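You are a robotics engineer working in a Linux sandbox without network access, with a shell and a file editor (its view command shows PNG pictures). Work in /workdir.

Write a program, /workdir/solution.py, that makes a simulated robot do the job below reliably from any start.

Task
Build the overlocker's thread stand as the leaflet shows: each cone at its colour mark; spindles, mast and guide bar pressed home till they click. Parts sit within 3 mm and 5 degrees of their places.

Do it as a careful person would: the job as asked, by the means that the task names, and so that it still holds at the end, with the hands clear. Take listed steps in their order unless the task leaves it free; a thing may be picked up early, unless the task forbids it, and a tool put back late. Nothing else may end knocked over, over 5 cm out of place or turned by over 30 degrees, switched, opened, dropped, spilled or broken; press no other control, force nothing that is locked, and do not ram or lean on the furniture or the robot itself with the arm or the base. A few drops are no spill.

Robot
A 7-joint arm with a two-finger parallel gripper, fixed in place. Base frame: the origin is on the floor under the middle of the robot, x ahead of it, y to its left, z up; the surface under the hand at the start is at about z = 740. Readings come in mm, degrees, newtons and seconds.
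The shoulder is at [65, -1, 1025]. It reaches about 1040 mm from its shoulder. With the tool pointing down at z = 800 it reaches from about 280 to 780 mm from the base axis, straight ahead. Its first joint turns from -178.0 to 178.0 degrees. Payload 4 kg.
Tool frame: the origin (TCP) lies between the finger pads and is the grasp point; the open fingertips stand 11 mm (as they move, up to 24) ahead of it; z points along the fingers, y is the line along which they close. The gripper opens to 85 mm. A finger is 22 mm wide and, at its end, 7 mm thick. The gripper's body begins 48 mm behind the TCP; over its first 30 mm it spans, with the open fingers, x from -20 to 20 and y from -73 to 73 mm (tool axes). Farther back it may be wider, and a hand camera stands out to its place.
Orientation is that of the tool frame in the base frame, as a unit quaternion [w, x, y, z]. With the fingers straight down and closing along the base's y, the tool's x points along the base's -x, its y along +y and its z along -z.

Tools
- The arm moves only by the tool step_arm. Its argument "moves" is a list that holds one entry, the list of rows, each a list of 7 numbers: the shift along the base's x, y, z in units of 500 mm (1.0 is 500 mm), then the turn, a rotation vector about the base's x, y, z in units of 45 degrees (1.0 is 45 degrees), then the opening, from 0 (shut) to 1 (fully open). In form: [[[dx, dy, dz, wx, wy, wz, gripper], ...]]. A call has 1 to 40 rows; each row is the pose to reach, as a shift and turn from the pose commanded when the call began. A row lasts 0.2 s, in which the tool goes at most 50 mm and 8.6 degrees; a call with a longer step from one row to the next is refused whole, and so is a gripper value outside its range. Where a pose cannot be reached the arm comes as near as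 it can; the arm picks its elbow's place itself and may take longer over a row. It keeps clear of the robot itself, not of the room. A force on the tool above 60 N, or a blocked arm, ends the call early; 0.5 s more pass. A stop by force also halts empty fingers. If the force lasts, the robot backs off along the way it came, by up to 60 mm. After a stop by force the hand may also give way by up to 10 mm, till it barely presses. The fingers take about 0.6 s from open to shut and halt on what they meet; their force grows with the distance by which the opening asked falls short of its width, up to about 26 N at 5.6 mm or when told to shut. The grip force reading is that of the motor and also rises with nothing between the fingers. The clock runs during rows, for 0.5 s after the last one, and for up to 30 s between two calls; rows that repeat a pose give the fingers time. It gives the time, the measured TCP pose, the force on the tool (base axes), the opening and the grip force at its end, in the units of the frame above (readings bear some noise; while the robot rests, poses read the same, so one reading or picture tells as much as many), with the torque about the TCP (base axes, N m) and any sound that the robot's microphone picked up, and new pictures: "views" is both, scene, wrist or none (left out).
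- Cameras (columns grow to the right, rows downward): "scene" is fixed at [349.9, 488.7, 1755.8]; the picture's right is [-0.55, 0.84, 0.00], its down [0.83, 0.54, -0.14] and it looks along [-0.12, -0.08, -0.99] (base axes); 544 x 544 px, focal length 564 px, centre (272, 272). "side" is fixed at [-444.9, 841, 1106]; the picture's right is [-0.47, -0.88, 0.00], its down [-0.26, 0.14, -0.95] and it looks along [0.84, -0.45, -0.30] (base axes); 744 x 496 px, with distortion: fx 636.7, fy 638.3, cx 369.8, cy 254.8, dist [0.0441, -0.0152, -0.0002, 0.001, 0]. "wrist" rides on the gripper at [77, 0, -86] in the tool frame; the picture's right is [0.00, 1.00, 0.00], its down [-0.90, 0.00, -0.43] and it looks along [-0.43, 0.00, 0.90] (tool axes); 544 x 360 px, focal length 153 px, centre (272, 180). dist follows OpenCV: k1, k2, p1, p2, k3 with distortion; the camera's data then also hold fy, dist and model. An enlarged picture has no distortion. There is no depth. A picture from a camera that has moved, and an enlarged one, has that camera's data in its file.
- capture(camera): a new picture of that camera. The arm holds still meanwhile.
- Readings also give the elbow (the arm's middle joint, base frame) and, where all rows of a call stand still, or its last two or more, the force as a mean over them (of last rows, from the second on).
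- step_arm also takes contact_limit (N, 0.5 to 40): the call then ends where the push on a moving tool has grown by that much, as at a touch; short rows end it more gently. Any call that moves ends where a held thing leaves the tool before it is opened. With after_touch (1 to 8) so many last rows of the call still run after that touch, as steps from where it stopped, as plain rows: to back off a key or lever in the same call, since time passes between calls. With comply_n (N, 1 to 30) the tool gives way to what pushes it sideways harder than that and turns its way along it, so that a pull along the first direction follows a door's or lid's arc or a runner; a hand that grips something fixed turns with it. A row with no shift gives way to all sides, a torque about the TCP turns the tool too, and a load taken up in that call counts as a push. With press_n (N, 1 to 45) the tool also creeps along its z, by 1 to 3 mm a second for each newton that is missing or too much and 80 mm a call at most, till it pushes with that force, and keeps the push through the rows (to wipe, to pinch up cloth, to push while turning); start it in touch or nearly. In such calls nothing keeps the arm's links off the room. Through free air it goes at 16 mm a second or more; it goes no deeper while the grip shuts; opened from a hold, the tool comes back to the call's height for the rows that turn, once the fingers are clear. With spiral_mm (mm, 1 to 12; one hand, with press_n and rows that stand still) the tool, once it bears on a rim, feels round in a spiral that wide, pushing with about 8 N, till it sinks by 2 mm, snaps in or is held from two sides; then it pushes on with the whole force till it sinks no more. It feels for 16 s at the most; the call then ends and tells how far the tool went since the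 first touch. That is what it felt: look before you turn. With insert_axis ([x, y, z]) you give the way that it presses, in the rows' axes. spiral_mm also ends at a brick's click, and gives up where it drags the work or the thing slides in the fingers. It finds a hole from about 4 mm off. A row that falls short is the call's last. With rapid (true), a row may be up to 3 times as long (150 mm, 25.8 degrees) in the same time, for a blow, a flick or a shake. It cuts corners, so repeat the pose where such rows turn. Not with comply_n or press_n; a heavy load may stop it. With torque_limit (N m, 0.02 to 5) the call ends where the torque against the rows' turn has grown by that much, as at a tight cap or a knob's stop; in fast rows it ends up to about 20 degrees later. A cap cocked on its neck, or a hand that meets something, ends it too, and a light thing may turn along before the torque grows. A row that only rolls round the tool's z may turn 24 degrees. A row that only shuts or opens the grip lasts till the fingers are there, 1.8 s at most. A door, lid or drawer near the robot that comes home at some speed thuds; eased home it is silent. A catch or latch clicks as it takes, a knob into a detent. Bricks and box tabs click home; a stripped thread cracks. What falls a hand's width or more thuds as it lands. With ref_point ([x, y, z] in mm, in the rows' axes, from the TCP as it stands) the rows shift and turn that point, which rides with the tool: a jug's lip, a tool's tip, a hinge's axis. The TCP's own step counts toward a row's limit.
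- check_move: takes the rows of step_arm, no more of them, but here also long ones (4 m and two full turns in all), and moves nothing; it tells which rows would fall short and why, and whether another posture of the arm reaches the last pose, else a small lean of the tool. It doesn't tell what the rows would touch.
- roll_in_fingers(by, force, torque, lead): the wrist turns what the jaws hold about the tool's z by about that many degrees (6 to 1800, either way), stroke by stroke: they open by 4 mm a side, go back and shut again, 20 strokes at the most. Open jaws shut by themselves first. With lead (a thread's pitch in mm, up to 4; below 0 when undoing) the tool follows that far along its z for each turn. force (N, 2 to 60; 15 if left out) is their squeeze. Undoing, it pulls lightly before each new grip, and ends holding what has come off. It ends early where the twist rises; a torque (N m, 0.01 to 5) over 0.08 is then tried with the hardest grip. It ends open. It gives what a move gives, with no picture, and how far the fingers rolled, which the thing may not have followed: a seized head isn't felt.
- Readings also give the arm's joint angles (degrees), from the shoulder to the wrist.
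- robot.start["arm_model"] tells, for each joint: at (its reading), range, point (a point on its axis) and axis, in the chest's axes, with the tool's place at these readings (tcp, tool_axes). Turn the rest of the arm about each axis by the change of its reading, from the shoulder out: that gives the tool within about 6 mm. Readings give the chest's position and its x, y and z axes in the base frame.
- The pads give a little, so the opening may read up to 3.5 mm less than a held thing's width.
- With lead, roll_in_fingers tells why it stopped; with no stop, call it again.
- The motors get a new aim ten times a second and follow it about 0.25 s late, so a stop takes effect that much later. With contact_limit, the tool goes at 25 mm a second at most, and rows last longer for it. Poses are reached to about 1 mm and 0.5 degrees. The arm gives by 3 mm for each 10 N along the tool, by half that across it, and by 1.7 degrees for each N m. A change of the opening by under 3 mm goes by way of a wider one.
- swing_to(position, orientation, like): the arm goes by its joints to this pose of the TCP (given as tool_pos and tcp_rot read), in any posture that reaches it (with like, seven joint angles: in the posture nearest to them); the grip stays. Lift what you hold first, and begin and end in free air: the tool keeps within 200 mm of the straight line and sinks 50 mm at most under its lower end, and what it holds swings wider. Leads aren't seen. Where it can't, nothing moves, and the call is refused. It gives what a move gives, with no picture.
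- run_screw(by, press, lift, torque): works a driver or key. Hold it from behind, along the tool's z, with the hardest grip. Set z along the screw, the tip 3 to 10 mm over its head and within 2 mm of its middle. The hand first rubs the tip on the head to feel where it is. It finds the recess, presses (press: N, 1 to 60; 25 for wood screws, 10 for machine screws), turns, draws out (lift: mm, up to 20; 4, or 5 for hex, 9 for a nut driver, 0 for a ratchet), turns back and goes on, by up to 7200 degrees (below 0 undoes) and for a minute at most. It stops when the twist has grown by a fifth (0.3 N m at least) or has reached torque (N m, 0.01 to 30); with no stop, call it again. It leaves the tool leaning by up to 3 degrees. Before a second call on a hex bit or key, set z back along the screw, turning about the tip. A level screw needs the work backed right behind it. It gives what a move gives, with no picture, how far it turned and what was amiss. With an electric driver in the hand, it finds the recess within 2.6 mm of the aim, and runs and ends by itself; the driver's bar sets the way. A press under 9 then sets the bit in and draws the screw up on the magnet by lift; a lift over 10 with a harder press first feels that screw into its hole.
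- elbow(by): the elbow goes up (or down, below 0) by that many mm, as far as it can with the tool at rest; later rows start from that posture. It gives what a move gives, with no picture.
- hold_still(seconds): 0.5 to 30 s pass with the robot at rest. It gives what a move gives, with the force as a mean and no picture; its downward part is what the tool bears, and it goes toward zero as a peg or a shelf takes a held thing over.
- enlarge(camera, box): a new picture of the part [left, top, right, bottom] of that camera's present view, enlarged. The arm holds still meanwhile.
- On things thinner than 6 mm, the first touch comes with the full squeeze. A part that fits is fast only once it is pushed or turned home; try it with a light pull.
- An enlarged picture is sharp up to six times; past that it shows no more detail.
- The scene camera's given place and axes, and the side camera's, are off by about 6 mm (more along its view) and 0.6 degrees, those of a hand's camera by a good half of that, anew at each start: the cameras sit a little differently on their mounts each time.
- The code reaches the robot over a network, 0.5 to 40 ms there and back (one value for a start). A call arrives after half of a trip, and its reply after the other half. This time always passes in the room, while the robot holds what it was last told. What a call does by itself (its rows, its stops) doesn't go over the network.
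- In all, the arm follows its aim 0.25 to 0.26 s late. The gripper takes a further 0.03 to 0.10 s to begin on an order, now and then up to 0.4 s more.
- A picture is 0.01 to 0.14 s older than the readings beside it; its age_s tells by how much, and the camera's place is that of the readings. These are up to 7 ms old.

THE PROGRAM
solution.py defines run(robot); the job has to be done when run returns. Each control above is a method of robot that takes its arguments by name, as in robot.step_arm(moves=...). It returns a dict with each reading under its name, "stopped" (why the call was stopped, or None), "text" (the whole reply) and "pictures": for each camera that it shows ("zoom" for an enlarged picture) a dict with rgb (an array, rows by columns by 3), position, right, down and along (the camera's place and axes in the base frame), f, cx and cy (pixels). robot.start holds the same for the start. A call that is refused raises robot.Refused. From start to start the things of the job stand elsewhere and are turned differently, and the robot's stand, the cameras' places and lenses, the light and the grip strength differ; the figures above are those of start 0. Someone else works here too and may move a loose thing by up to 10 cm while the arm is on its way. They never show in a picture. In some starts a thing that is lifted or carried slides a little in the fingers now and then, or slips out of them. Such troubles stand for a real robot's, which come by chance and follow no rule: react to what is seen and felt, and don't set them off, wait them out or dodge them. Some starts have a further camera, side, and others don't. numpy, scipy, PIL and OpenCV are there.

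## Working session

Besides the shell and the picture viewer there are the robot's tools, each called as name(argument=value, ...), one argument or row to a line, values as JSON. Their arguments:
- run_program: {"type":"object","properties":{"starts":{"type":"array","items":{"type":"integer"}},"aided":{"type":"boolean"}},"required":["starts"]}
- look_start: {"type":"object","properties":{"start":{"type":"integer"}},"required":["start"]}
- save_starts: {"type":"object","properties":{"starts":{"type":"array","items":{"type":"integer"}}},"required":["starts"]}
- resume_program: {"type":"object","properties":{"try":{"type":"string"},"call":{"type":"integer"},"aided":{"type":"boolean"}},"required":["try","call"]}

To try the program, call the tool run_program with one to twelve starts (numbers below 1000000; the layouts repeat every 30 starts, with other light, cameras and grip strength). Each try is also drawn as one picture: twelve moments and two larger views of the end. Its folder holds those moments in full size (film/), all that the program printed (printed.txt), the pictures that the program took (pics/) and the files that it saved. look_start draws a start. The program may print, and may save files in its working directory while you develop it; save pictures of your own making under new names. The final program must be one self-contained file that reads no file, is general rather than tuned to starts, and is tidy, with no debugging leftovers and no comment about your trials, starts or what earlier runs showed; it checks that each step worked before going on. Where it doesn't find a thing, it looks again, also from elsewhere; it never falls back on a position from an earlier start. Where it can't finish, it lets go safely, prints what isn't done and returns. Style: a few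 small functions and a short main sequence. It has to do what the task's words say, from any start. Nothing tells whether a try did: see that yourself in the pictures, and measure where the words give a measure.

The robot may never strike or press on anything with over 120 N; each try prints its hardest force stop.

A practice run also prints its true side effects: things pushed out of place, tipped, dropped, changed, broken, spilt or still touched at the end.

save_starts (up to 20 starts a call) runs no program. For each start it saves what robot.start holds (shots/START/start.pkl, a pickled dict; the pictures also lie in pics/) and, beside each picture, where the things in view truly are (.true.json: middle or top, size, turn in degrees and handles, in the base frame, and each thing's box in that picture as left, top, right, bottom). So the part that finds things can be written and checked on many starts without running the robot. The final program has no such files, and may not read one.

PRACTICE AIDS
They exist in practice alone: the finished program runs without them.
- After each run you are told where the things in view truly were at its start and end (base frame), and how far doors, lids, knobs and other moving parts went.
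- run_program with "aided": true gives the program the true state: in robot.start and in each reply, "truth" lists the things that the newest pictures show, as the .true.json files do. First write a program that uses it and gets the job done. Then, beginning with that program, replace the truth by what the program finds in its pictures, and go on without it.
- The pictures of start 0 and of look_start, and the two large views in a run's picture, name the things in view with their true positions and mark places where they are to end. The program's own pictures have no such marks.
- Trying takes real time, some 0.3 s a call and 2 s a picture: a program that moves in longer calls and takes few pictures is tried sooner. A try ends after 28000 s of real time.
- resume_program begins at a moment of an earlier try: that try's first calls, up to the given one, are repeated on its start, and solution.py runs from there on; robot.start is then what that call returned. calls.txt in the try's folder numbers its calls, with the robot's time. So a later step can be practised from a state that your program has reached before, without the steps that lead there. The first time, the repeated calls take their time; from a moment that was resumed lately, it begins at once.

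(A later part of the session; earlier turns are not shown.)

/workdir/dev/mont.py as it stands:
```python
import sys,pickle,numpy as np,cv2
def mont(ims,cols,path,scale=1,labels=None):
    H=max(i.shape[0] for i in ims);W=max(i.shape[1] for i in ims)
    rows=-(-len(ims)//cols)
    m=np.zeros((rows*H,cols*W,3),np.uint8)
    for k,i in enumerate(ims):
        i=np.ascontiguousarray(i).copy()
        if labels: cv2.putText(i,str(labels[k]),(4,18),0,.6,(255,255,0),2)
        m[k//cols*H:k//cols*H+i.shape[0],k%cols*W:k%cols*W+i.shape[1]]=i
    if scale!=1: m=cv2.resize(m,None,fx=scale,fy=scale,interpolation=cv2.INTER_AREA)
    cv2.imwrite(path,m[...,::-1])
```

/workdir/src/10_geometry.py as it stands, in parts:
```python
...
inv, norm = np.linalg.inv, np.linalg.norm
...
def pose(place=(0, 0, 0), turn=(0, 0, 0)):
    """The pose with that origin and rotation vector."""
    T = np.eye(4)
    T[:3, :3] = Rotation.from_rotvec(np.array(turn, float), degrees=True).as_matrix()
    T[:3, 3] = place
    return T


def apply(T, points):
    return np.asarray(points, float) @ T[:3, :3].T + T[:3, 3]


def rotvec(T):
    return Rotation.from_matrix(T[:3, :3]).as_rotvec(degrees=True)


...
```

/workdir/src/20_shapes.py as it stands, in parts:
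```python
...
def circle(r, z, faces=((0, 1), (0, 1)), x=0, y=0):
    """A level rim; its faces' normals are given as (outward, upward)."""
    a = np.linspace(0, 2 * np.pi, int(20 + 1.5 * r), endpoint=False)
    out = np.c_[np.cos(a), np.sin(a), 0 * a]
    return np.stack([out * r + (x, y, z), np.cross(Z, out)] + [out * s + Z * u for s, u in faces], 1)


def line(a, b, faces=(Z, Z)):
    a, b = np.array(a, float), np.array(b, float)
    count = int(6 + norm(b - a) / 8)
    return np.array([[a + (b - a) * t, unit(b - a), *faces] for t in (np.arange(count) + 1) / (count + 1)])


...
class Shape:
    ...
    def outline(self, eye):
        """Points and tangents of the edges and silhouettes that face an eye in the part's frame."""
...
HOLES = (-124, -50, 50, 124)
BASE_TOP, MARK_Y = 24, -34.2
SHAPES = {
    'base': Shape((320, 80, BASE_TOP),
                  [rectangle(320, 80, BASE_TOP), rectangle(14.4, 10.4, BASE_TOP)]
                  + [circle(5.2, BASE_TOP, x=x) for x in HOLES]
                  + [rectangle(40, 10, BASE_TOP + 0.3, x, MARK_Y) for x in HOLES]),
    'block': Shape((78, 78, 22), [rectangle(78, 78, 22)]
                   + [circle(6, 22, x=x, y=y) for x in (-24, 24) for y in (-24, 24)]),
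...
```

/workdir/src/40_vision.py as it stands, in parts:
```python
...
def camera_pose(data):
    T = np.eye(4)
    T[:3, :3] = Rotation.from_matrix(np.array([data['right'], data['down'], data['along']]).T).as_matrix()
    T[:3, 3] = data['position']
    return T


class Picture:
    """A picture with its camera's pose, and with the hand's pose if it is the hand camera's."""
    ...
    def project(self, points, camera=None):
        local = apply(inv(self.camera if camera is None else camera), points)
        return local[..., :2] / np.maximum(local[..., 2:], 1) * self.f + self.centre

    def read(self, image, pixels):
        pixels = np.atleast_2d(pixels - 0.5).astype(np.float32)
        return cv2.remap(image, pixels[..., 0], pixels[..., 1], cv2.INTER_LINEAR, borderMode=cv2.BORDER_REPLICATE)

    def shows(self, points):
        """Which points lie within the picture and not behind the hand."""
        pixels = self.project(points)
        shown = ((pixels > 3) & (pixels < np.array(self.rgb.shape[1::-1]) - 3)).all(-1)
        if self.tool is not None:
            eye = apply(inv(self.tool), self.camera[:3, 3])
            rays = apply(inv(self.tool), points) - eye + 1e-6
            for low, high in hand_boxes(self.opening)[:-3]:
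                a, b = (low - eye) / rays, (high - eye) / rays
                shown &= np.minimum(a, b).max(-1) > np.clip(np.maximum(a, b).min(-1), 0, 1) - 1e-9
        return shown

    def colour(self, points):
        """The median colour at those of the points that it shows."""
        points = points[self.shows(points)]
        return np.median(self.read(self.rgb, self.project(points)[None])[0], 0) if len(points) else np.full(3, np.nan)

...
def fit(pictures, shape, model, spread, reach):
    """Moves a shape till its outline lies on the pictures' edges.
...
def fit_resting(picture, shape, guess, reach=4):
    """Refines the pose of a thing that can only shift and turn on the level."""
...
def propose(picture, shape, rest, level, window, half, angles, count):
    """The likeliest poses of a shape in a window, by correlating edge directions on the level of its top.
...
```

run_program(
  starts=[0,2,6,11,13,17],
  aided=true,
)

```text
start 0: the program ran to its end; ended at 35 s after 21 calls; force stops 0; side effects: none; picture: runs/005_start0/film.png
truly, at the start (base frame, mm): thread stand base middle [389.0, 537.0, 752.0], turned -45.0 degrees; felt pad middle [70.0, 614.0, 744.0], turned -149.0 degrees; cone adapter middle [245.0, 535.0, 757.0], turned 80.0 degrees; yellow thread cone middle [549.0, 294.0, 794.0], turned 109.0 degrees; felt pad middle [117.0, 535.0, 744.0], turned -119.0 degrees; cone adapter middle [412.0, 397.0, 757.0], turned 10.0 degrees; red thread cone middle [220.0, 795.0, 794.0], turned 41.0 degrees; felt pad middle [151.0, 738.0, 744.0], turned 45.0 degrees; cone adapter middle [303.0, 496.0, 757.0], turned -127.0 degrees; black thread cone middle [213.0, 693.0, 794.0], turned -118.0 degrees; felt pad middle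 [180.0, 610.0, 744.0], turned 147.0 degrees; cone adapter middle [425.0, 174.0, 757.0], turned -129.0 degrees; white thread cone middle [604.0, 379.0, 794.0], turned -144.0 degrees; spindle middle [415.0, 258.0, 781.0], turned 135.0 degrees; spindle middle [449.0, 292.0, 781.0], turned 135.0 degrees; spindle middle [449.0, 224.0, 781.0], turned 135.0 degrees
truly, at the end (base frame, mm): thread stand base middle [389.0, 537.0, 752.0], turned -45.0 degrees; felt pad middle [70.0, 614.0, 744.0], turned -149.0 degrees; cone adapter middle [245.0, 535.0, 757.0], turned 80.0 degrees; yellow thread cone middle [549.0, 294.0, 794.0], turned 109.0 degrees; felt pad middle [117.0, 535.0, 744.0], turned -119.0 degrees; cone adapter middle [412.0, 397.0, 757.0], turned 10.0 degrees; red thread cone middle [220.0, 795.0, 794.0], turned 41.0 degrees; felt pad middle [151.0, 738.0, 744.0], turned 45.0 degrees; cone adapter middle [303.0, 496.0, 757.0], turned -127.0 degrees; black thread cone middle [213.0, 693.0, 794.0], turned -118.0 degrees; felt pad middle [180.0, 610.0, 744.0], turned 147.0 degrees; cone adapter middle [425.0, 174.0, 757.0], turned -129.0 degrees; white thread cone middle [604.0, 379.0, 794.0], turned -144.0 degrees; spindle middle [415.0, 258.0, 781.0], turned 135.0 degrees; spindle middle [449.0, 292.0, 781.0], turned 135.0 degrees; spindle middle [449.0, 224.0, 781.0], turned 135.0 degrees
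True False [ 0.7  2.3 -0.9] [73.3, 27.8, 16.1, 88.9, -4.7, 50.0, -12.3]
True False [-2.  -0.2  0.9] [26.2, 40.5, -21.5, 90.9, -13.9, 39.6, 73.4]
True False [ 1.7 -2.3  0.4] [103.8, 60.1, 58.8, 66.9, -25.3, 68.2, -72.3]
True False [ 1.  -0.5  1. ] [84.2, 35.8, 21.9, 121.6, -8.0, -7.8, -16.6]
True False [-0.6  1.6 -1.8] [81.6, 4.2, 9.0, 114.5, 45.2, 27.1, -62.5]
(-270, -150, 0) 15 False [-2.2 -1.8  0.2] [93.1, 31.4, -9.9, 75.7, 19.3, 66.1, -63.2]
(-270, 40, 0) 15 False [-1.2  0.1 -0.3] [82.6, 52.1, -9.1, 36.5, 17.5, 80.9, -43.7]
(0, -160, 0) 15 False [ 2.9 -0.1  1.3] [62.1, 7.0, -11.3, 111.5, 11.2, 48.7, -34.7]
(270, -150, 0) 15 False [-2.4  1.2 -0.8] [28.7, 6.5, 7.3, 111.5, -9.1, 48.6, 28.8]
(270, 40, 0) 15 False [-1.7  1.6  1.6] [35.4, 29.6, 8.0, 78.7, -9.6, 57.9, 20.3]

start 2: the program ran to its end; ended at 34 s after 21 calls; force stops 0; side effects: none; picture: runs/005_start2/film.png
truly, at the start (base frame, mm): thread stand base middle [716.0, 153.0, 752.0], turned -94.0 degrees; felt pad middle [517.0, 464.0, 744.0], turned 99.0 degrees; cone adapter middle [629.0, 312.0, 757.0], turned 79.0 degrees; yellow thread cone middle [677.0, -138.0, 794.0], turned 101.0 degrees; felt pad middle [819.0, 432.0, 744.0], turned -160.0 degrees; cone adapter middle [611.0, 217.0, 757.0], turned 75.0 degrees; red thread cone middle [704.0, 455.0, 794.0], turned 123.0 degrees; felt pad middle [596.0, 404.0, 744.0], turned 89.0 degrees; cone adapter middle [630.0, -51.0, 757.0], turned -65.0 degrees; black thread cone middle [676.0, 376.0, 794.0], turned 90.0 degrees; felt pad middle [505.0, 373.0, 744.0], turned 16.0 degrees; cone adapter middle [596.0, 130.0, 757.0], turned -82.0 degrees; white thread cone middle [747.0, -84.0, 794.0], turned 91.0 degrees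; spindle middle [526.0, -61.0, 781.0], turned 90.0 degrees; spindle middle [574.0, -61.0, 781.0], turned 90.0 degrees; spindle middle [526.0, -109.0, 781.0], turned 90.0 degrees
truly, at the end (base frame, mm): thread stand base middle [716.0, 153.0, 752.0], turned -94.0 degrees; felt pad middle [517.0, 464.0, 744.0], turned 99.0 degrees; cone adapter middle [629.0, 312.0, 757.0], turned 79.0 degrees; yellow thread cone middle [677.0, -138.0, 794.0], turned 101.0 degrees; felt pad middle [819.0, 432.0, 744.0], turned -160.0 degrees; cone adapter middle [611.0, 217.0, 757.0], turned 75.0 degrees; red thread cone middle [704.0, 455.0, 794.0], turned 123.0 degrees; felt pad middle [596.0, 404.0, 744.0], turned 89.0 degrees; cone adapter middle [630.0, -51.0, 757.0], turned -65.0 degrees; black thread cone middle [676.0, 376.0, 794.0], turned 90.0 degrees; felt pad middle [505.0, 373.0, 744.0], turned 16.0 degrees; cone adapter middle [596.0, 130.0, 757.0], turned -82.0 degrees; white thread cone middle [747.0, -84.0, 794.0], turned 91.0 degrees; spindle middle [526.0, -61.0, 781.0], turned 90.0 degrees; spindle middle [574.0, -61.0, 781.0], turned 90.0 degrees; spindle middle [526.0, -109.0, 781.0], turned 90.0 degrees
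True False [ 0.3 -0.3  1.1] [29.0, 34.1, 18.6, 78.8, -6.9, 54.3, -15.3]
True False [ 0.   0.3 -1.2] [-13.1, 42.4, -16.5, 84.8, -15.1, 41.0, 68.0]
True False [-0.6  0.7  0.7] [49.9, 64.9, 54.9, 49.6, -23.6, 77.1, -79.1]
True False [ 1.  -1.1 -0.1] [42.6, 40.1, 26.5, 112.5, -9.0, -0.7, -21.2]
True False [ 0.1 -1.2  0.1] [79.4, 18.4, 65.1, 107.1, 3.5, 23.5, -28.8]
(-270, -150, 0) 15 False [-0.8  2.2 -0. ] [71.5, 43.2, 45.4, 63.2, -19.9, 72.0, -37.5]
(-270, 40, 0) 20 False [ 0.3 -0.2 -1.5] [49.5, 58.7, 41.0, 29.3, -23.4, 81.5, -34.7]
(0, -160, 0) 15 False [1.7 0.5 0.2] [67.8, 16.4, 51.3, 105.0, -8.7, 50.7, -18.3]
(270, -150, 0) 15 False [-2.6 -0.8  0.6] [30.0, 11.6, 55.1, 110.3, -18.8, 50.4, 29.7]
(270, 40, 0) 15 False [ 0.   1.1 -0. ] [14.1, 37.4, 48.4, 75.2, -35.5, 66.1, 31.8]

start 6: the program ran to its end; ended at 38 s after 22 calls; force stops 0; side effects: none; picture: runs/005_start6/film.png
truly, at the start (base frame, mm): thread stand base middle [292.0, 509.0, 752.0], turned -44.0 degrees; felt pad middle [-30.0, 606.0, 744.0], turned -144.0 degrees; cone adapter middle [156.0, 522.0, 757.0], turned 139.0 degrees; yellow thread cone middle [442.0, 273.0, 794.0], turned 133.0 degrees; felt pad middle [22.0, 482.0, 744.0], turned 137.0 degrees; cone adapter middle [284.0, 373.0, 757.0], turned 170.0 degrees; red thread cone middle [23.0, 683.0, 794.0], turned 19.0 degrees; felt pad middle [139.0, 773.0, 744.0], turned -57.0 degrees; cone adapter middle [563.0, 389.0, 757.0], turned 89.0 degrees; black thread cone middle [113.0, 650.0, 794.0], turned 142.0 degrees; felt pad middle [75.0, 574.0, 744.0], turned -115.0 degrees; cone adapter middle [331.0, 108.0, 757.0], turned -22.0 degrees; white thread cone middle [446.0, 370.0, 794.0], turned 133.0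 degrees; spindle middle [309.0, 223.0, 781.0], turned 135.0 degrees; spindle middle [343.0, 257.0, 781.0], turned 135.0 degrees; spindle middle [343.0, 189.0, 781.0], turned 135.0 degrees
truly, at the end (base frame, mm): thread stand base middle [292.0, 509.0, 752.0], turned -44.0 degrees; felt pad middle [-30.0, 606.0, 744.0], turned -144.0 degrees; cone adapter middle [156.0, 522.0, 757.0], turned 139.0 degrees; yellow thread cone middle [442.0, 273.0, 794.0], turned 133.0 degrees; felt pad middle [22.0, 482.0, 744.0], turned 137.0 degrees; cone adapter middle [284.0, 373.0, 757.0], turned 170.0 degrees; red thread cone middle [23.0, 683.0, 794.0], turned 19.0 degrees; felt pad middle [139.0, 773.0, 744.0], turned -57.0 degrees; cone adapter middle [563.0, 389.0, 757.0], turned 89.0 degrees; black thread cone middle [113.0, 650.0, 794.0], turned 142.0 degrees; felt pad middle [75.0, 574.0, 744.0], turned -115.0 degrees; cone adapter middle [331.0, 108.0, 757.0], turned -22.0 degrees; white thread cone middle [446.0, 370.0, 794.0], turned 133.0 degrees; spindle middle [309.0, 223.0, 781.0], turned 135.0 degrees; spindle middle [343.0, 257.0, 781.0], turned 135.0 degrees; spindle middle [343.0, 189.0, 781.0], turned 135.0 degrees
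True False [-1.5  1.2  0.8] [70.1, 20.2, -3.2, 100.9, 11.1, 45.9, -33.9]
True False [ 0.5 -1.2 -0.2] [17.5, 36.5, -40.7, 108.0, 3.7, 28.2, 54.2]
True False [-1.   1.   0.8] [111.3, 50.7, 44.8, 78.7, -9.0, 62.0, -88.0]
True False [-0.3 -0.5 -0.2] [58.0, 36.6, -33.2, 130.0, 109.5, 40.6, -137.9]
True False [ 2.4 -0.3 -1.2] [48.7, -0.2, -41.7, 118.9, 52.2, 38.6, -80.3]
(-270, -150, 0) 15 False [-1.9 -0.3  1.9] [84.5, 37.4, -47.4, 77.6, 42.9, 76.2, -89.9]
(-270, 40, 0) 15 False [ 1.2  0.5 -0.1] [79.3, 50.9, -43.9, 48.9, 46.3, 83.3, -65.7]
(0, -160, 0) 15 False [ 0.3  0.9 -2.8] [25.3, 3.2, -64.6, 116.9, 17.1, 51.8, -53.1]
(270, -150, 0) 15 False [-1.1  0.3  0.7] [12.2, -5.8, -11.1, 124.0, -9.0, 48.4, 27.8]
(270, 40, 0) 15 False [-0.5 -2.2  1.2] [22.9, 19.0, -15.5, 96.4, 3.2, 50.6, 7.4]

start 11: the program ran to its end; ended at 38 s after 21 calls; force stops 0; side effects: none; picture: runs/005_start11/film.png
truly, at the start (base frame, mm): thread stand base middle [309.0, 566.0, 752.0], turned -46.0 degrees; felt pad middle [-49.0, 629.0, 744.0], turned -80.0 degrees; cone adapter middle [172.0, 552.0, 757.0], turned 170.0 degrees; yellow thread cone middle [438.0, 341.0, 794.0], turned 145.0 degrees; felt pad middle [17.0, 548.0, 744.0], turned 138.0 degrees; cone adapter middle [237.0, 503.0, 757.0], turned 129.0 degrees; red thread cone middle [102.0, 783.0, 794.0], turned 167.0 degrees; felt pad middle [38.0, 725.0, 744.0], turned -115.0 degrees; cone adapter middle [479.0, 402.0, 757.0], turned 100.0 degrees; black thread cone middle [185.0, 814.0, 794.0], turned 34.0 degrees; felt pad middle [93.0, 652.0, 744.0], turned -11.0 degrees; cone adapter middle [582.0, 382.0, 757.0], turned -12.0 degrees; white thread cone middle [338.0, 392.0, 794.0], turned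 126.0 degrees; spindle middle [344.0, 258.0, 781.0], turned 135.0 degrees; spindle middle [378.0, 292.0, 781.0], turned 135.0 degrees; spindle middle [378.0, 224.0, 781.0], turned 135.0 degrees
truly, at the end (base frame, mm): thread stand base middle [309.0, 566.0, 752.0], turned -46.0 degrees; felt pad middle [-49.0, 629.0, 744.0], turned -80.0 degrees; cone adapter middle [172.0, 552.0, 757.0], turned 170.0 degrees; yellow thread cone middle [438.0, 341.0, 794.0], turned 145.0 degrees; felt pad middle [17.0, 548.0, 744.0], turned 138.0 degrees; cone adapter middle [237.0, 503.0, 757.0], turned 129.0 degrees; red thread cone middle [102.0, 783.0, 794.0], turned 167.0 degrees; felt pad middle [38.0, 725.0, 744.0], turned -115.0 degrees; cone adapter middle [479.0, 402.0, 757.0], turned 100.0 degrees; black thread cone middle [185.0, 814.0, 794.0], turned 34.0 degrees; felt pad middle [93.0, 652.0, 744.0], turned -11.0 degrees; cone adapter middle [582.0, 382.0, 757.0], turned -12.0 degrees; white thread cone middle [338.0, 392.0, 794.0], turned 126.0 degrees; spindle middle [344.0, 258.0, 781.0], turned 135.0 degrees; spindle middle [378.0, 292.0, 781.0], turned 135.0 degrees; spindle middle [378.0, 224.0, 781.0], turned 135.0 degrees
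True False [-1.2  0.9 -0.3] [76.3, 27.4, 5.0, 88.9, 6.2, 50.5, -31.5]
True False [ 1.1 -1.1  0.1] [27.9, 38.8, -33.2, 99.0, 1.1, 30.5, 51.0]
True False [ 0.   0.5 -0.1] [106.0, 58.6, 47.9, 61.2, -15.3, 72.2, -86.9]
True False [ 0.  -0.2  0.5] [107.3, 39.4, 35.9, 120.1, 4.1, -2.2, -43.9]
True False [ 0.9 -0.5 -0. ] [79.0, 7.8, -11.1, 110.6, -126.1, -40.4, 98.8]
(-270, -150, 0) 15 False [-0.2  0.1 -0.2] [93.9, 40.8, -26.6, 62.4, -148.0, -76.7, 103.2]
(-270, 40, 0) 20 False [-1.2  1.4 -0.1] [88.2, 53.4, -23.6, 39.3, -143.8, -79.5, 119.2]
(0, -160, 0) 15 False [ 1.3 -1.4  1.4] [60.2, 11.4, -31.7, 108.1, -158.9, -53.5, 121.9]
(270, -150, 0) 15 False [-2.   0.  -1.9] [-35.0, 35.7, -105.8, 118.4, -134.0, -64.5, 136.3]
(270, 40, 0) 15 False [0.7 1.  0.3] [-2.2, 45.9, -80.0, 88.3, -125.7, -72.0, 142.6]

start 13: the program ran to its end; ended at 35 s after 21 calls; force stops 0; side effects: none; picture: runs/005_start13/film.png
truly, at the start (base frame, mm): thread stand base middle [437.0, 561.0, 752.0], turned -49.0 degrees; felt pad middle [94.0, 647.0, 744.0], turned 173.0 degrees; cone adapter middle [284.0, 585.0, 757.0], turned 135.0 degrees; yellow thread cone middle [685.0, 381.0, 794.0], turned 113.0 degrees; felt pad middle [164.0, 585.0, 744.0], turned -2.0 degrees; cone adapter middle [359.0, 512.0, 757.0], turned 43.0 degrees; red thread cone middle [287.0, 853.0, 794.0], turned -32.0 degrees; felt pad middle [156.0, 731.0, 744.0], turned -110.0 degrees; cone adapter middle [519.0, 232.0, 757.0], turned -82.0 degrees; black thread cone middle [246.0, 767.0, 794.0], turned 126.0 degrees; felt pad middle [222.0, 661.0, 744.0], turned 152.0 degrees; cone adapter middle [396.0, 304.0, 757.0], turned 113.0 degrees; white thread cone middle [573.0, 378.0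, 794.0], turned 145.0 degrees; spindle middle [450.0, 293.0, 781.0], turned 135.0 degrees; spindle middle [484.0, 327.0, 781.0], turned 135.0 degrees; spindle middle [484.0, 260.0, 781.0], turned 135.0 degrees
truly, at the end (base frame, mm): thread stand base middle [437.0, 561.0, 752.0], turned -49.0 degrees; felt pad middle [94.0, 647.0, 744.0], turned 173.0 degrees; cone adapter middle [284.0, 585.0, 757.0], turned 135.0 degrees; yellow thread cone middle [685.0, 381.0, 794.0], turned 113.0 degrees; felt pad middle [164.0, 585.0, 744.0], turned -2.0 degrees; cone adapter middle [359.0, 512.0, 757.0], turned 43.0 degrees; red thread cone middle [287.0, 853.0, 794.0], turned -32.0 degrees; felt pad middle [156.0, 731.0, 744.0], turned -110.0 degrees; cone adapter middle [519.0, 232.0, 757.0], turned -82.0 degrees; black thread cone middle [246.0, 767.0, 794.0], turned 126.0 degrees; felt pad middle [222.0, 661.0, 744.0], turned 152.0 degrees; cone adapter middle [396.0, 304.0, 757.0], turned 113.0 degrees; white thread cone middle [573.0, 378.0, 794.0], turned 145.0 degrees; spindle middle [450.0, 293.0, 781.0], turned 135.0 degrees; spindle middle [484.0, 327.0, 781.0], turned 135.0 degrees; spindle middle [484.0, 260.0, 781.0], turned 135.0 degrees
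True False [ 0.6  0.2 -0.4] [62.2, 33.7, 3.3, 77.8, 3.4, 54.5, -20.5]
True False [ 0.5 -0.9  0. ] [22.0, 46.7, -31.2, 81.8, 0.9, 42.3, 58.5]
True False [-0.5  0.3  1.9] [90.2, 61.5, 43.1, 51.1, -12.5, 73.8, -82.6]
True False [ 0.4  0.3 -1.9] [82.8, 39.3, 24.5, 112.4, 6.3, -1.1, -33.0]
True False [ 0.6  0.5 -1.9] [87.2, 10.6, 20.5, 107.2, 36.0, 26.0, -54.6]
(-270, -150, 0) 15 False [-2.1  0.4  3.7] [95.8, 37.2, 5.2, 65.5, 9.0, 68.3, -53.7]
(-270, 40, 0) 20 False [ 0.5 -0.3 -1.1] [85.1, 54.8, 5.7, 32.9, 8.6, 77.5, -42.3]
(0, -160, 0) 15 False [ 2.4 -1.4  2.1] [72.2, 12.9, 3.6, 104.1, 8.3, 49.9, -32.3]
(270, -150, 0) 15 False [-2.8  0.1 -2.3] [39.7, 10.2, 17.3, 107.2, -10.2, 49.0, 23.8]
(270, 40, 0) 15 False [-0.   0.1  1. ] [39.2, 34.2, 15.2, 71.1, -13.3, 61.5, 17.9]

start 17: the program ran to its end; ended at 42 s after 22 calls; force stops 0; side effects: none; picture: runs/005_start17/film.png
truly, at the start (base frame, mm): thread stand base middle [333.0, 533.0, 752.0], turned -47.0 degrees; felt pad middle [-28.0, 622.0, 744.0], turned -150.0 degrees; cone adapter middle [214.0, 533.0, 757.0], turned -54.0 degrees; yellow thread cone middle [433.0, 314.0, 794.0], turned 173.0 degrees; felt pad middle [49.0, 553.0, 744.0], turned 88.0 degrees; cone adapter middle [317.0, 410.0, 757.0], turned -52.0 degrees; red thread cone middle [63.0, 718.0, 794.0], turned 159.0 degrees; felt pad middle [168.0, 727.0, 744.0], turned -138.0 degrees; cone adapter middle [641.0, 415.0, 757.0], turned -168.0 degrees; black thread cone middle [190.0, 815.0, 794.0], turned 142.0 degrees; felt pad middle [126.0, 640.0, 744.0], turned 113.0 degrees; cone adapter middle [375.0, 363.0, 757.0], turned -3.0 degrees; white thread cone middle [484.0, 384.0, 794.0], turned 118.0 degrees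; spindle middle [344.0, 258.0, 781.0], turned 135.0 degrees; spindle middle [378.0, 292.0, 781.0], turned 135.0 degrees; spindle middle [378.0, 224.0, 781.0], turned 135.0 degrees
truly, at the end (base frame, mm): thread stand base middle [333.0, 533.0, 752.0], turned -47.0 degrees; felt pad middle [-28.0, 622.0, 744.0], turned -150.0 degrees; cone adapter middle [214.0, 533.0, 757.0], turned -54.0 degrees; yellow thread cone middle [433.0, 314.0, 794.0], turned 173.0 degrees; felt pad middle [49.0, 553.0, 744.0], turned 88.0 degrees; cone adapter middle [317.0, 410.0, 757.0], turned -52.0 degrees; red thread cone middle [63.0, 718.0, 794.0], turned 159.0 degrees; felt pad middle [168.0, 727.0, 744.0], turned -138.0 degrees; cone adapter middle [641.0, 415.0, 757.0], turned -168.0 degrees; black thread cone middle [190.0, 815.0, 794.0], turned 142.0 degrees; felt pad middle [126.0, 640.0, 744.0], turned 113.0 degrees; cone adapter middle [375.0, 363.0, 757.0], turned -3.0 degrees; white thread cone middle [484.0, 384.0, 794.0], turned 118.0 degrees; spindle middle [344.0, 258.0, 781.0], turned 135.0 degrees; spindle middle [378.0, 292.0, 781.0], turned 135.0 degrees; spindle middle [378.0, 224.0, 781.0], turned 135.0 degrees
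True False [-0.5  1.1 -1.2] [77.9, 24.8, 12.3, 93.6, 1.2, 48.4, -25.4]
True False [ 0.5  0.5 -0.6] [26.8, 36.0, -26.2, 101.4, -11.0, 31.7, 65.3]
True False [ 0.  -0.9 -0.3] [109.0, 59.1, 57.9, 68.6, -23.5, 69.7, -79.2]
True False [1.5 0.8 1. ] [102.5, 37.1, 33.6, 125.2, -5.8, -6.9, -31.0]
True False [-1.9 -2.6 -1.5] [72.8, 4.6, -13.1, 114.1, -127.0, -38.1, 101.0]
(-270, -150, 0) 15 False [ 0.3  2.4 -1.6] [92.2, 35.4, -24.1, 71.3, -150.5, -72.2, 103.2]
(-270, 40, 0) 15 False [ 0.5 -1.5  1.5] [84.1, 54.0, -21.8, 35.0, -150.4, -83.8, 126.1]
(0, -160, 0) 15 False [ 1.2  0.5 -1. ] [51.1, 7.5, -35.7, 112.0, -161.6, -52.2, 126.7]
(270, -150, 0) 15 False [-0.9  3.3 -0.4] [-39.6, 42.9, -111.1, 119.5, -129.6, -70.7, 135.4]
(270, 40, 0) 15 False [-4.7 -1.2  0.9] [-7.7, 49.9, -85.8, 88.4, -121.5, -75.9, 143.5]
```

```bash
cd /workdir; ls runs
```

```text
002_start0
003_start0
004_start3
005_start0
005_start11
005_start13
005_start17
005_start2
005_start6
```

```bash
cd /workdir; cat > dev/env.py <<'E'
import sys,glob,time,json;sys.path.insert(0,'/workdir/dev')
from mont import *
for f in sorted(glob.glob('/workdir/src/[1-8]*.py')): exec(compile(open(f).read(),f,'exec'))
np.set_printoptions(precision=2,suppress=True,linewidth=160)
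def draw(im,pic,shape,T,col=(0,255,255),s=1):
    p,t=shape.outline(apply(inv(T),pic.camera[:3,3]));p=apply(T,p);p=p[pic.shows(p)]
    for u,v in pic.project(p)*s: cv2.circle(im,(int((u-.5)*16),int((v-.5)*16)),12,col,-1,cv2.LINE_AA,4)
def load(run):
    D=pickle.load(open(f'/workdir/runs/{run}/log.pkl','rb'))
    return D
def mount_of(D):
    s=D['start'];T=pose(s['tool_pos']);T[:3,:3]=Rotation.from_quat(np.roll(s['tcp_rot'],-1)).as_matrix()
    return inv(T)@camera_pose(s['pictures']['wrist'])
def calib(D):
    b=[t for t in D['start']['truth'] if 'base' in t['name']][0]
    B=pose([*b['centre'][:2],740],b['yaw']*Z)
    pics=[Picture(l['pic'],tool=l['tool'],opening=l['width']) for l in D['log'] if l['tag']=='cal']
    model=lambda x,p:(p.given@pose(x[:3],x[3:6]),B@pose(x[6:9],x[9]*Z))
    x,q,s=fit(pics,SHAPES['base'],model,[4,4,8,.5,.5,.5,10,10,2,2],8)
    return pose(x[:3],x[3:6]),model(x,pics[0])[1],x,q,s
E
cat > dev/v1.py <<'E'
from env import *
ims=[]
for st in [0,2,6,11,13,17]:
    D=load(f'005_start{st}');t=time.time()
    C,B,x,q,s=calib(D); print(st,x,round(q,2),round(s,2),round(time.time()-t,2),mount_of(D)[:3,3])
    for l in D['log']:
        if l['tag']=='cal':
            p=Picture(l['pic'],C,l['tool'],l['width']);T,q,s=fit_resting(p,SHAPES['base'],B);print('    ',(inv(B)@T)[:2,3],round(rotvec(inv(B)@T)[2],2),round(q,2),round(s,2),(inv(l['tool'])@p.given)[:3,3])
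    if st in (0,11):
        for l in D['log'][:9]:
            p=Picture(l['pic'],C,l['tool'],l['width']);im=l['pic']['rgb'].copy();draw(im,p,SHAPES['base'],B);
            if st==0 or len(ims)<12: ims.append(im)
mont(ims,3,'pics/a.png')
E
python3 dev/v1.py
```

```text
0 [ 0.57 -1.54  5.02  0.18 -0.14 -0.04 -0.43  0.47  0.68 -0.21] 0.97 0.81 0.24 [ 76.6   0.3 -86.2]
     [-0.03  0.  ] 0.01 0.94 0.96 [ 77.14   0.05 -86.37]
     [0.04 0.01] -0.02 0.99 0.66 [ 77.34   0.39 -86.07]
     [-0.  0.] 0.04 0.98 0.64 [ 77.37  -0.25 -86.52]
     [0.   0.02] -0.02 0.98 0.96 [ 77.42   0.06 -86.51]
2 [-1.81 -0.11  0.98  0.39 -0.07 -0.12 -0.18 -0.06  0.63  0.17] 0.97 0.83 0.28 [ 77.4   0.6 -86.4]
     [0.03 0.  ] 0.0 0.94 0.97 [ 76.33  -0.8  -87.16]
     [-0.1  -0.04] -0.01 0.98 0.67 [ 77.15  -0.85 -86.22]
     [-0.1   0.05] 0.06 0.97 0.66 [ 76.24  -0.17 -86.67]
     [0.05 0.02] -0.0 1.0 0.98 [ 76.85  -0.91 -86.93]
6 [ 2.63  1.32 -1.87  0.06  0.14  0.02 -0.55  0.35  0.36 -0.17] 0.94 0.84 0.28 [ 77.    0.8 -86.6]
     [-0.    0.01] -0.01 0.92 1.0 [ 77.31  -0.7  -86.45]
     [ 0.21 -0.02] -0.02 0.93 0.68 [ 77.6    0.12 -86.35]
     [ 0.06 -0.13] -0.03 0.89 0.68 [ 76.49  -0.57 -86.38]
     [-0.06  0.03] 0.02 0.97 1.0 [ 77.5   -1.   -86.22]
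11 [-0.27 -3.81  2.13  0.03 -0.07  0.16  0.54  0.66  0.68  0.36] 0.96 0.83 0.21 [ 75.8  -0.4 -86.7]
     [-0.02  0.02] 0.0 0.95 0.97 [ 77.28   0.8  -86.44]
     [ 0.11 -0.06] -0.04 1.0 0.7 [ 76.46   0.58 -87.  ]
     [-0.06 -0.09] 0.03 0.95 0.7 [ 77.88  -0.06 -86.4 ]
     [0.   0.06] -0.0 0.97 0.98 [ 77.42   0.74 -86.23]
13 [ 0.02 -1.96 -1.31 -0.12 -0.19 -0.01  0.58 -0.17  0.63 -0.33] 0.92 0.84 0.21 [ 76.23  -0.4  -86.45]
     [-0.03  0.01] -0.01 0.94 0.99 [ 77.02   0.86 -86.84]
     [ 0.16 -0.07] 0.06 0.89 0.7 [ 76.27   0.42 -86.85]
     [ 0.08 -0.06] 0.05 0.88 0.7 [ 77.6    0.32 -86.22]
     [-0.03  0.03] -0.02 0.94 1.0 [ 77.24   0.76 -86.55]
17 [ 1.92  2.42 -6.17  0.17  0.19  0.02  0.15  0.05  0.02  0.27] 0.97 0.84 0.2 [ 77.    0.4 -86.6]
     [-0. -0.] 0.01 0.95 1.0 [ 77.44  -0.4  -86.44]
     [-0.    0.03] -0.05 0.99 0.68 [ 77.41  -0.08 -86.33]
     [-0.01  0.04] 0.07 0.99 0.66 [ 76.56  -0.74 -86.73]
     [0.01 0.02] -0.02 1.0 1.0 [ 77.48  -0.5  -86.31]
```

View /workdir/pics/a.png

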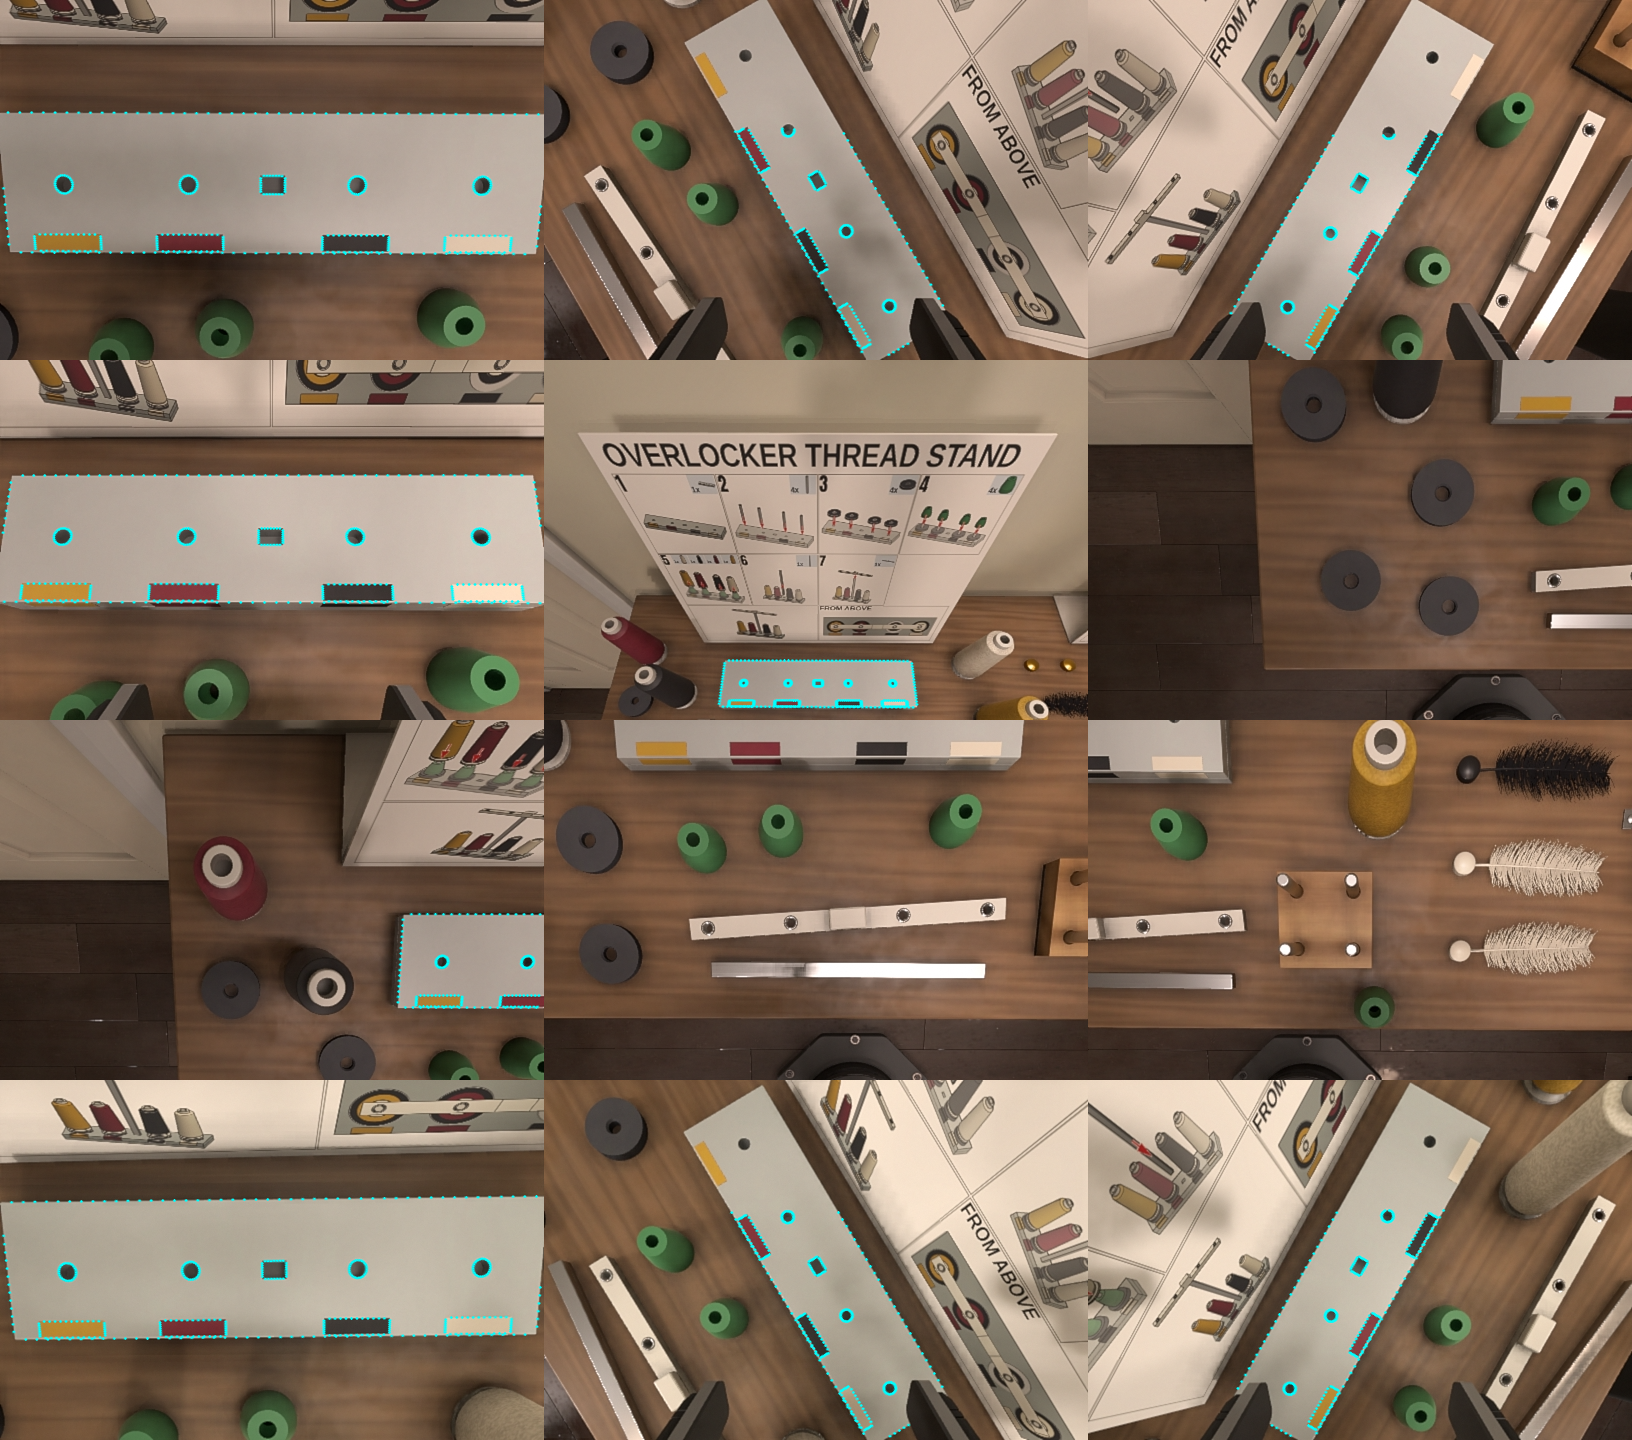

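```bash
cd /workdir; python3 - <<'E'
s=open('src/40_vision.py').read()
s=s.replace("shown &= np.minimum(a, b).max(-1) > np.clip(np.maximum(a, b).min(-1), 0, 1) - 1e-9","shown &= np.minimum(a, b).max(-1).clip(0) > np.maximum(a, b).min(-1).clip(None, 1)")
open('src/40_vision.py','w').write(s)
E
cat > dev/v2.py <<'E'
from env import *
from scipy.optimize import least_squares
D=load('005_start0');C,B,x,q,s=calib(D)
l=D['log'][4];p=Picture(l['pic'],C,l['tool'],l['width'])
uv=np.array([(35,73),(511,74),(159,281),(390,281)])+.5
def P(v):
    w,L,a,x,y,yaw=v
    return apply(B@pose((x,y,3),yaw*Z),[(-w/2,L*np.sin(a),L*np.cos(a)),(w/2,L*np.sin(a),L*np.cos(a)),(-w/2,0,0),(w/2,0,0)])
r=least_squares(lambda v:(p.project(P(v))-uv).ravel(),[420,300,.3,0,60,0]);print(r.x,np.degrees(r.x[2]),r.fun,apply(inv(B),P(r.x)))
def hit(p,u,v,z):
    d=p.camera[:3,:3]@[(u+.5-p.centre[0])/p.f,(v+.5-p.centre[1])/p.f,1];o=p.camera[:3,3];return apply(inv(B),o+d*(740+z-o[2])/d[2])
print('wall',hit(p,110,236,0),hit(p,480,236,0))
l=D['log'][6];p=Picture(l['pic'],C,l['tool'],l['width']);print(hit(p,200,14,0),hit(p,342,144,0),hit(p,344,20,0),hit(p,166,100,0))
l=D['log'][8];p=Picture(l['pic'],C,l['tool'],l['width']);print('block',[hit(p,u,v,22) for u,v in [(190,152),(284,152),(283,247),(191,247)]])
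E
cd dev; python3 v2.py
```

```text
[427.34 298.49   0.22  -0.02  86.54   0.04] 12.767059669121203 [ 0.23  0.3   0.23 -0.3  -0.47 -0.19 -0.48  0.19] [[-213.74  152.35  294.11]
 [ 213.6   152.65  294.11]
 [-213.69   86.38    3.  ]
 [ 213.65   86.69    3.  ]]
wall [-327.27  186.46   -0.75] [409.98 188.28  -0.75]
[-331.91  188.37   -0.75] [-208.81   84.84   -0.75] [-210.48  183.86   -0.75] [-363.94  121.12   -0.75]
block [array([ 201.23, -114.17,   21.25]), array([ 280.26, -113.86,   21.25]), array([ 280.14, -193.06,   21.25]), array([ 199.29, -193.46,   21.25])]
```

```bash
cd /workdir; sed -i "s/'block': Shape((78, 78, 22), \[rectangle(78, 78, 22)\]/'block': Shape((80, 80, 22), [rectangle(80, 80, 22)]/" src/20_shapes.py; cat > dev/v3.py <<'E'
from env import *
LY=pose((0,0,5),90*X)
RESTS={'block':(np.eye(4),22,np.arange(0,90,5)),'spindle':(pose(4*Z),77,[0]),'pad':(np.eye(4),8,[0]),'adapter':(np.eye(4),34,[0]),'cone':(np.eye(4),108,[0]),
 'mast':(LY,10,np.arange(0,180,1.5)),'bar':(np.eye(4),10,np.arange(0,180,1.5))}
SPOT={'block':circle(12,22),'spindle':circle(2,74),'pad':circle(17,8),'adapter':circle(9,34),'cone':circle(9.5,108),'mast':line((0,5,0),(0,5,250)),'bar':line((-110,0,10),(110,0,10))}
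ims=[];rows={k:[] for k in RESTS}
for st in [0,2,6,11,13,17]:
    D=load(f'005_start{st}');C,B,x,q,s=calib(D)
    p=Picture(D['log'][0]['pic'],C);white=p.colour(apply(B,line((-150,20,24),(150,20,24))[:,0]))
    print(st,white,[np.log(p.colour(apply(B,circle(3,24,x=x,y=MARK_Y)[:,0]))/white) for x in HOLES])
    tr=D['start']['truth']
    for l,c in zip(D['log'][5:],[(-270,-150,0),(-270,40,0),(0,-160,0),(270,-150,0),(270,40,0)]):
        p=Picture(l['pic'],C,l['tool'],l['width']);im=l['pic']['rgb'].copy()
        for k,(rest,level,angles) in RESTS.items():
            if k in('mast','bar') and c[0]!=0: continue
            t0=time.time()
            for g in propose(p,SHAPES[k],rest,level,B@pose(c),(180,160),angles,6):
                T,q,s=fit_resting(p,SHAPES[k],g)
                tint=np.log(p.colour(apply(T,SPOT[k][:,0]))/white)
                d=min([norm(np.array(t['centre'][:2])-T[:2,3]) for t in tr if k in t['name'].split()[-1]]+[999])
                rows[k].append((st,c[0],c[1],*apply(inv(B),apply(T,SHAPES[k].size[2]/2*Z))[:2],d,q,s,*tint))
                if q>.5: draw(im,p,SHAPES[k],T,(0,255,255) if d<3 or d>900 else (255,0,0))
        ims.append(im)
pickle.dump(rows,open('/tmp/rows.pkl','wb'))
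for k,r in rows.items():
    r=np.array(r);print(k)
    if k in('pad','adapter','cone'):
        g=r[r[:,5]<3];print(' true',len(g),'err',g[:,5].max().round(2),'q',np.percentile(g[:,6],[0,5,25,50]),'tint mean',np.percentile(g[:,8:].mean(1),[0,50,100]),'R-G',np.percentile(g[:,8]-g[:,9],[0,50,100]),'B-G',np.percentile(g[:,10]-g[:,9],[0,50,100]))
        b=r[r[:,5]>=3];print(b[np.argsort(-b[:,6])[:5]])
    else: print(r[np.argsort(-r[:,6])[:{'spindle':34,'block':10}.get(k,12)]][(-14 if k=='spindle' else 0):])
mont(ims[:15],3,'/workdir/pics/a.png');mont(ims[15:],3,'/workdir/pics/b.png')
E
cd dev; time python3 v3.py
```

```text
0 [165.08 151.81 141.52] [array([-0.03, -0.28, -1.17], dtype=float32), array([-0.51, -1.31, -1.17], dtype=float32), array([-0.97, -1.02, -0.99], dtype=float32), array([0.31, 0.27, 0.2 ], dtype=float32)]
2 [186.39 203.73 203.71] [array([-0.03, -0.25, -1.08], dtype=float32), array([-0.46, -1.22, -1.06], dtype=float32), array([-0.97, -0.99, -0.95], dtype=float32), array([0.25, 0.2 , 0.14], dtype=float32)]
6 [160.17 159.87 150.94] [array([-0.03, -0.28, -1.14], dtype=float32), array([-0.55, -1.4 , -1.22], dtype=float32), array([-1.02, -1.04, -1.02], dtype=float32), array([0.33, 0.28, 0.22], dtype=float32)]
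11 [180.01 171.2  154.59] [array([ 0.02, -0.24, -1.13], dtype=float32), array([-0.46, -1.32, -1.15], dtype=float32), array([-1.06, -1.11, -1.08], dtype=float32), array([0.16, 0.1 , 0.03], dtype=float32)]
13 [129.74 139.91 142.11] [array([ 0.05, -0.18, -1.07], dtype=float32), array([-0.43, -1.27, -1.08], dtype=float32), array([-1.14, -1.16, -1.12], dtype=float32), array([0.3 , 0.24, 0.17], dtype=float32)]
17 [161.25 160.03 148.64] [array([ 0.06, -0.19, -1.07], dtype=float32), array([-0.45, -1.25, -1.11], dtype=float32), array([-0.98, -1.02, -0.99], dtype=float32), array([0.35, 0.29, 0.23], dtype=float32)]
block
[[   2.    270.   -150.    247.92 -149.91  999.      0.84    1.     -0.15   -0.36   -0.59]
 [   0.    270.   -150.    240.21 -153.46  999.      0.84    1.      0.04   -0.19   -0.46]
 [  17.    270.   -150.    230.23 -155.21  999.      0.82    1.      0.13   -0.09   -0.37]
 [  11.    270.   -150.    268.43 -166.15  999.      0.79    1.     -0.13   -0.38   -0.65]
 [   6.    270.   -150.    235.55 -169.48  999.      0.78    1.      0.16   -0.07   -0.32]
 [  13.    270.   -150.    233.62 -137.9   999.      0.77    1.      0.04   -0.21   -0.5 ]
 [   2.    270.   -150.    195.39 -148.18  999.      0.39    1.     -0.45   -0.66   -0.86]
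 [  11.   -270.   -150.   -208.65 -304.52  999.      0.39    0.47     nan     nan     nan]
 [   0.    270.   -150.    233.9  -100.78  999.      0.38    1.     -0.29   -0.54   -0.74]
 [   6.   -270.   -150.   -175.51 -298.47  999.      0.37    0.49   -1.53   -1.6    -1.65]]
spindle
[[  17.      0.   -160.    131.96  -99.26   81.32    0.47    1.     -3.42   -1.97   -3.08]
 [  11.   -270.   -150.   -110.76 -116.82  355.33    0.47    1.     -3.75   -2.27   -3.61]
 [   2.    270.   -150.    159.02 -162.78   68.45    0.47    1.     -0.94   -1.01   -1.07]
 [  11.      0.   -160.    -74.61 -119.08  319.12    0.47    1.     -2.34   -1.55   -2.18]
 [   6.    270.     40.    406.71   17.79  253.58    0.47    1.      0.46    0.43   -0.1 ]
 [  11.    270.     40.    240.41    7.25  150.2     0.46    1.     -3.77   -2.56   -3.73]
 [   0.      0.   -160.    100.58  -97.24  120.67    0.46    1.     -2.96   -1.84   -2.73]
 [  11.    270.     40.    428.78   24.18  249.41    0.45    1.      0.34    0.29   -0.4 ]
 [  13.    270.   -150.    261.13 -159.83    2.71    0.44    1.      0.53    0.5     0.51]
 [   2.    270.     40.    352.07   40.95  212.04    0.44    1.      0.25    0.1    -0.62]
 [  13.   -270.   -150.   -137.78 -110.25  345.43    0.44    1.     -3.78   -2.04   -3.11]
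 [  11.      0.   -160.     61.99 -173.38  183.01    0.44    1.     -0.95   -1.07   -1.15]
 [   0.      0.   -160.    120.23 -161.57   98.03    0.44    1.     -1.08   -1.21   -1.33]
 [   0.    270.   -150.    114.57 -161.33  103.65    0.44    1.     -0.87   -0.93   -1.02]]
pad
 true 33 err 1.47 q [0.75 0.77 0.83 0.88] tint mean [-1.12 -0.93 -0.73] R-G [-0.    0.03  0.04] B-G [0.04 0.06 0.06]
[[   0.    270.     40.    261.08   51.82  483.31    0.76    1.      0.09    0.05    0.  ]
 [  11.    270.     40.    243.89  -93.65  454.22    0.71    0.84   -0.05   -0.27   -0.59]
 [   0.    270.     40.    263.97   42.11  483.16    0.69    1.      0.18    0.12    0.05]
 [   6.    270.     40.    185.11    7.08  401.45    0.69    1.      0.18    0.12    0.06]
 [   2.   -270.     40.   -309.86  -36.84  120.3     0.68    1.     -0.35   -0.51   -0.53]]
adapter
 true 38 err 1.95 q [0.85 0.91 0.96 0.97] tint mean [-0.7  -0.47 -0.2 ] R-G [-0.51 -0.47 -0.36] B-G [-0.4  -0.36 -0.27]
[[ 17.   270.    40.   196.56   8.17 104.     0.55   1.     0.25   0.23   0.21]
 [  0.   270.    40.   289.29 -82.06 148.62   0.55   1.     0.15   0.12   0.09]
 [  6.   270.    40.   272.42 -90.07 174.37   0.54   1.     0.37   0.35   0.33]
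 [ 13.   270.    40.   218.47 -21.03 155.51   0.53   1.     0.03  -0.01  -0.06]
 [  2.   270.    40.   227.74  56.24 129.71   0.52   1.     0.09   0.05   0.02]]
cone
 true 31 err 2.0 q [0.65 0.82 0.9  0.94] tint mean [-0.14  0.12  0.46] R-G [-0.    0.04  0.05] B-G [-0.05 -0.03 -0.01]
[[  13.    270.   -150.    298.3  -159.09  160.1     0.45    1.     -0.65   -0.38   -0.72]
 [  11.    270.     40.    245.33    4.82   70.77    0.43    1.     -0.79   -0.4    -0.75]
 [   0.    270.   -150.    283.99 -218.62  160.6     0.38    1.     -0.88   -0.59   -0.89]
 [   2.   -270.     40.   -245.78  -43.58   28.35    0.35    1.     -1.52   -1.66   -1.76]
 [  17.    270.   -150.    122.61 -118.11  112.86    0.34    1.     -0.6    -0.35   -0.7 ]]
mast
[[  13.      0.   -160.    -11.25 -203.45  999.      1.      1.     -0.07   -0.08   -0.07]
 [   6.      0.   -160.     -1.12 -215.64  999.      0.97    1.      0.46    0.46    0.52]
 [  11.      0.   -160.     -5.66 -219.93  999.      0.94    1.      0.16    0.17    0.2 ]
 [  17.      0.   -160.    -17.05 -207.25  999.      0.92    1.     -0.03   -0.04   -0.01]
 [   0.      0.   -160.     29.34 -207.78  999.      0.88    1.      0.43    0.52    0.59]
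 [   2.      0.   -160.     63.86 -208.25  999.      0.84    1.      0.28    0.22    0.22]
 [  11.      0.   -160.    -33.23 -216.99  999.      0.83    1.     -0.21   -0.23   -0.22]
 [   6.      0.   -160.    -20.83 -215.77  999.      0.82    1.      0.35    0.35    0.38]
 [  11.      0.   -160.     42.17 -225.21  999.      0.81    1.      0.17    0.17    0.2 ]
 [   2.      0.   -160.     97.19 -206.02  999.      0.79    1.      0.28    0.22    0.22]
 [  17.      0.   -160.    -54.09 -205.43  999.      0.78    1.     -0.1    -0.11   -0.09]
 [  13.      0.   -160.     20.27 -203.66  999.      0.78    1.      0.09    0.08    0.1 ]]
bar
[[   2.      0.   -160.      8.57 -166.38  999.      0.92    1.      0.13    0.1     0.07]
 [  17.      0.   -160.     -9.66 -162.6   999.      0.91    1.      0.16    0.12    0.09]
 [   0.      0.   -160.     26.59 -162.43  999.      0.88    1.      0.25    0.22    0.19]
 [   6.      0.   -160.     27.59 -154.36  999.      0.83    1.      0.4     0.37    0.35]
 [  11.      0.   -160.     28.68 -168.84  999.      0.81    1.      0.14    0.11    0.09]
 [  13.      0.   -160.     15.68 -139.27  999.      0.8     1.      0.23    0.2     0.16]
 [  17.      0.   -160.    -83.55 -164.99  999.      0.57    1.      0.12    0.08    0.05]
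 [   0.      0.   -160.    100.38 -157.58  999.      0.57    0.96    0.24    0.21    0.18]
 [   0.      0.   -160.     36.94 -161.78  999.      0.57    1.      0.25    0.22    0.19]
 [   2.      0.   -160.     82.34 -161.5   999.      0.55    1.      0.18    0.14    0.13]
 [   2.      0.   -160.    -65.31 -171.22  999.      0.54    1.      0.09    0.05    0.02]
 [  17.      0.   -160.     64.24 -160.21  999.      0.53    1.      0.15    0.12    0.09]]
real	0m39.632s
user	0m39.270s
sys	0m0.628s
```

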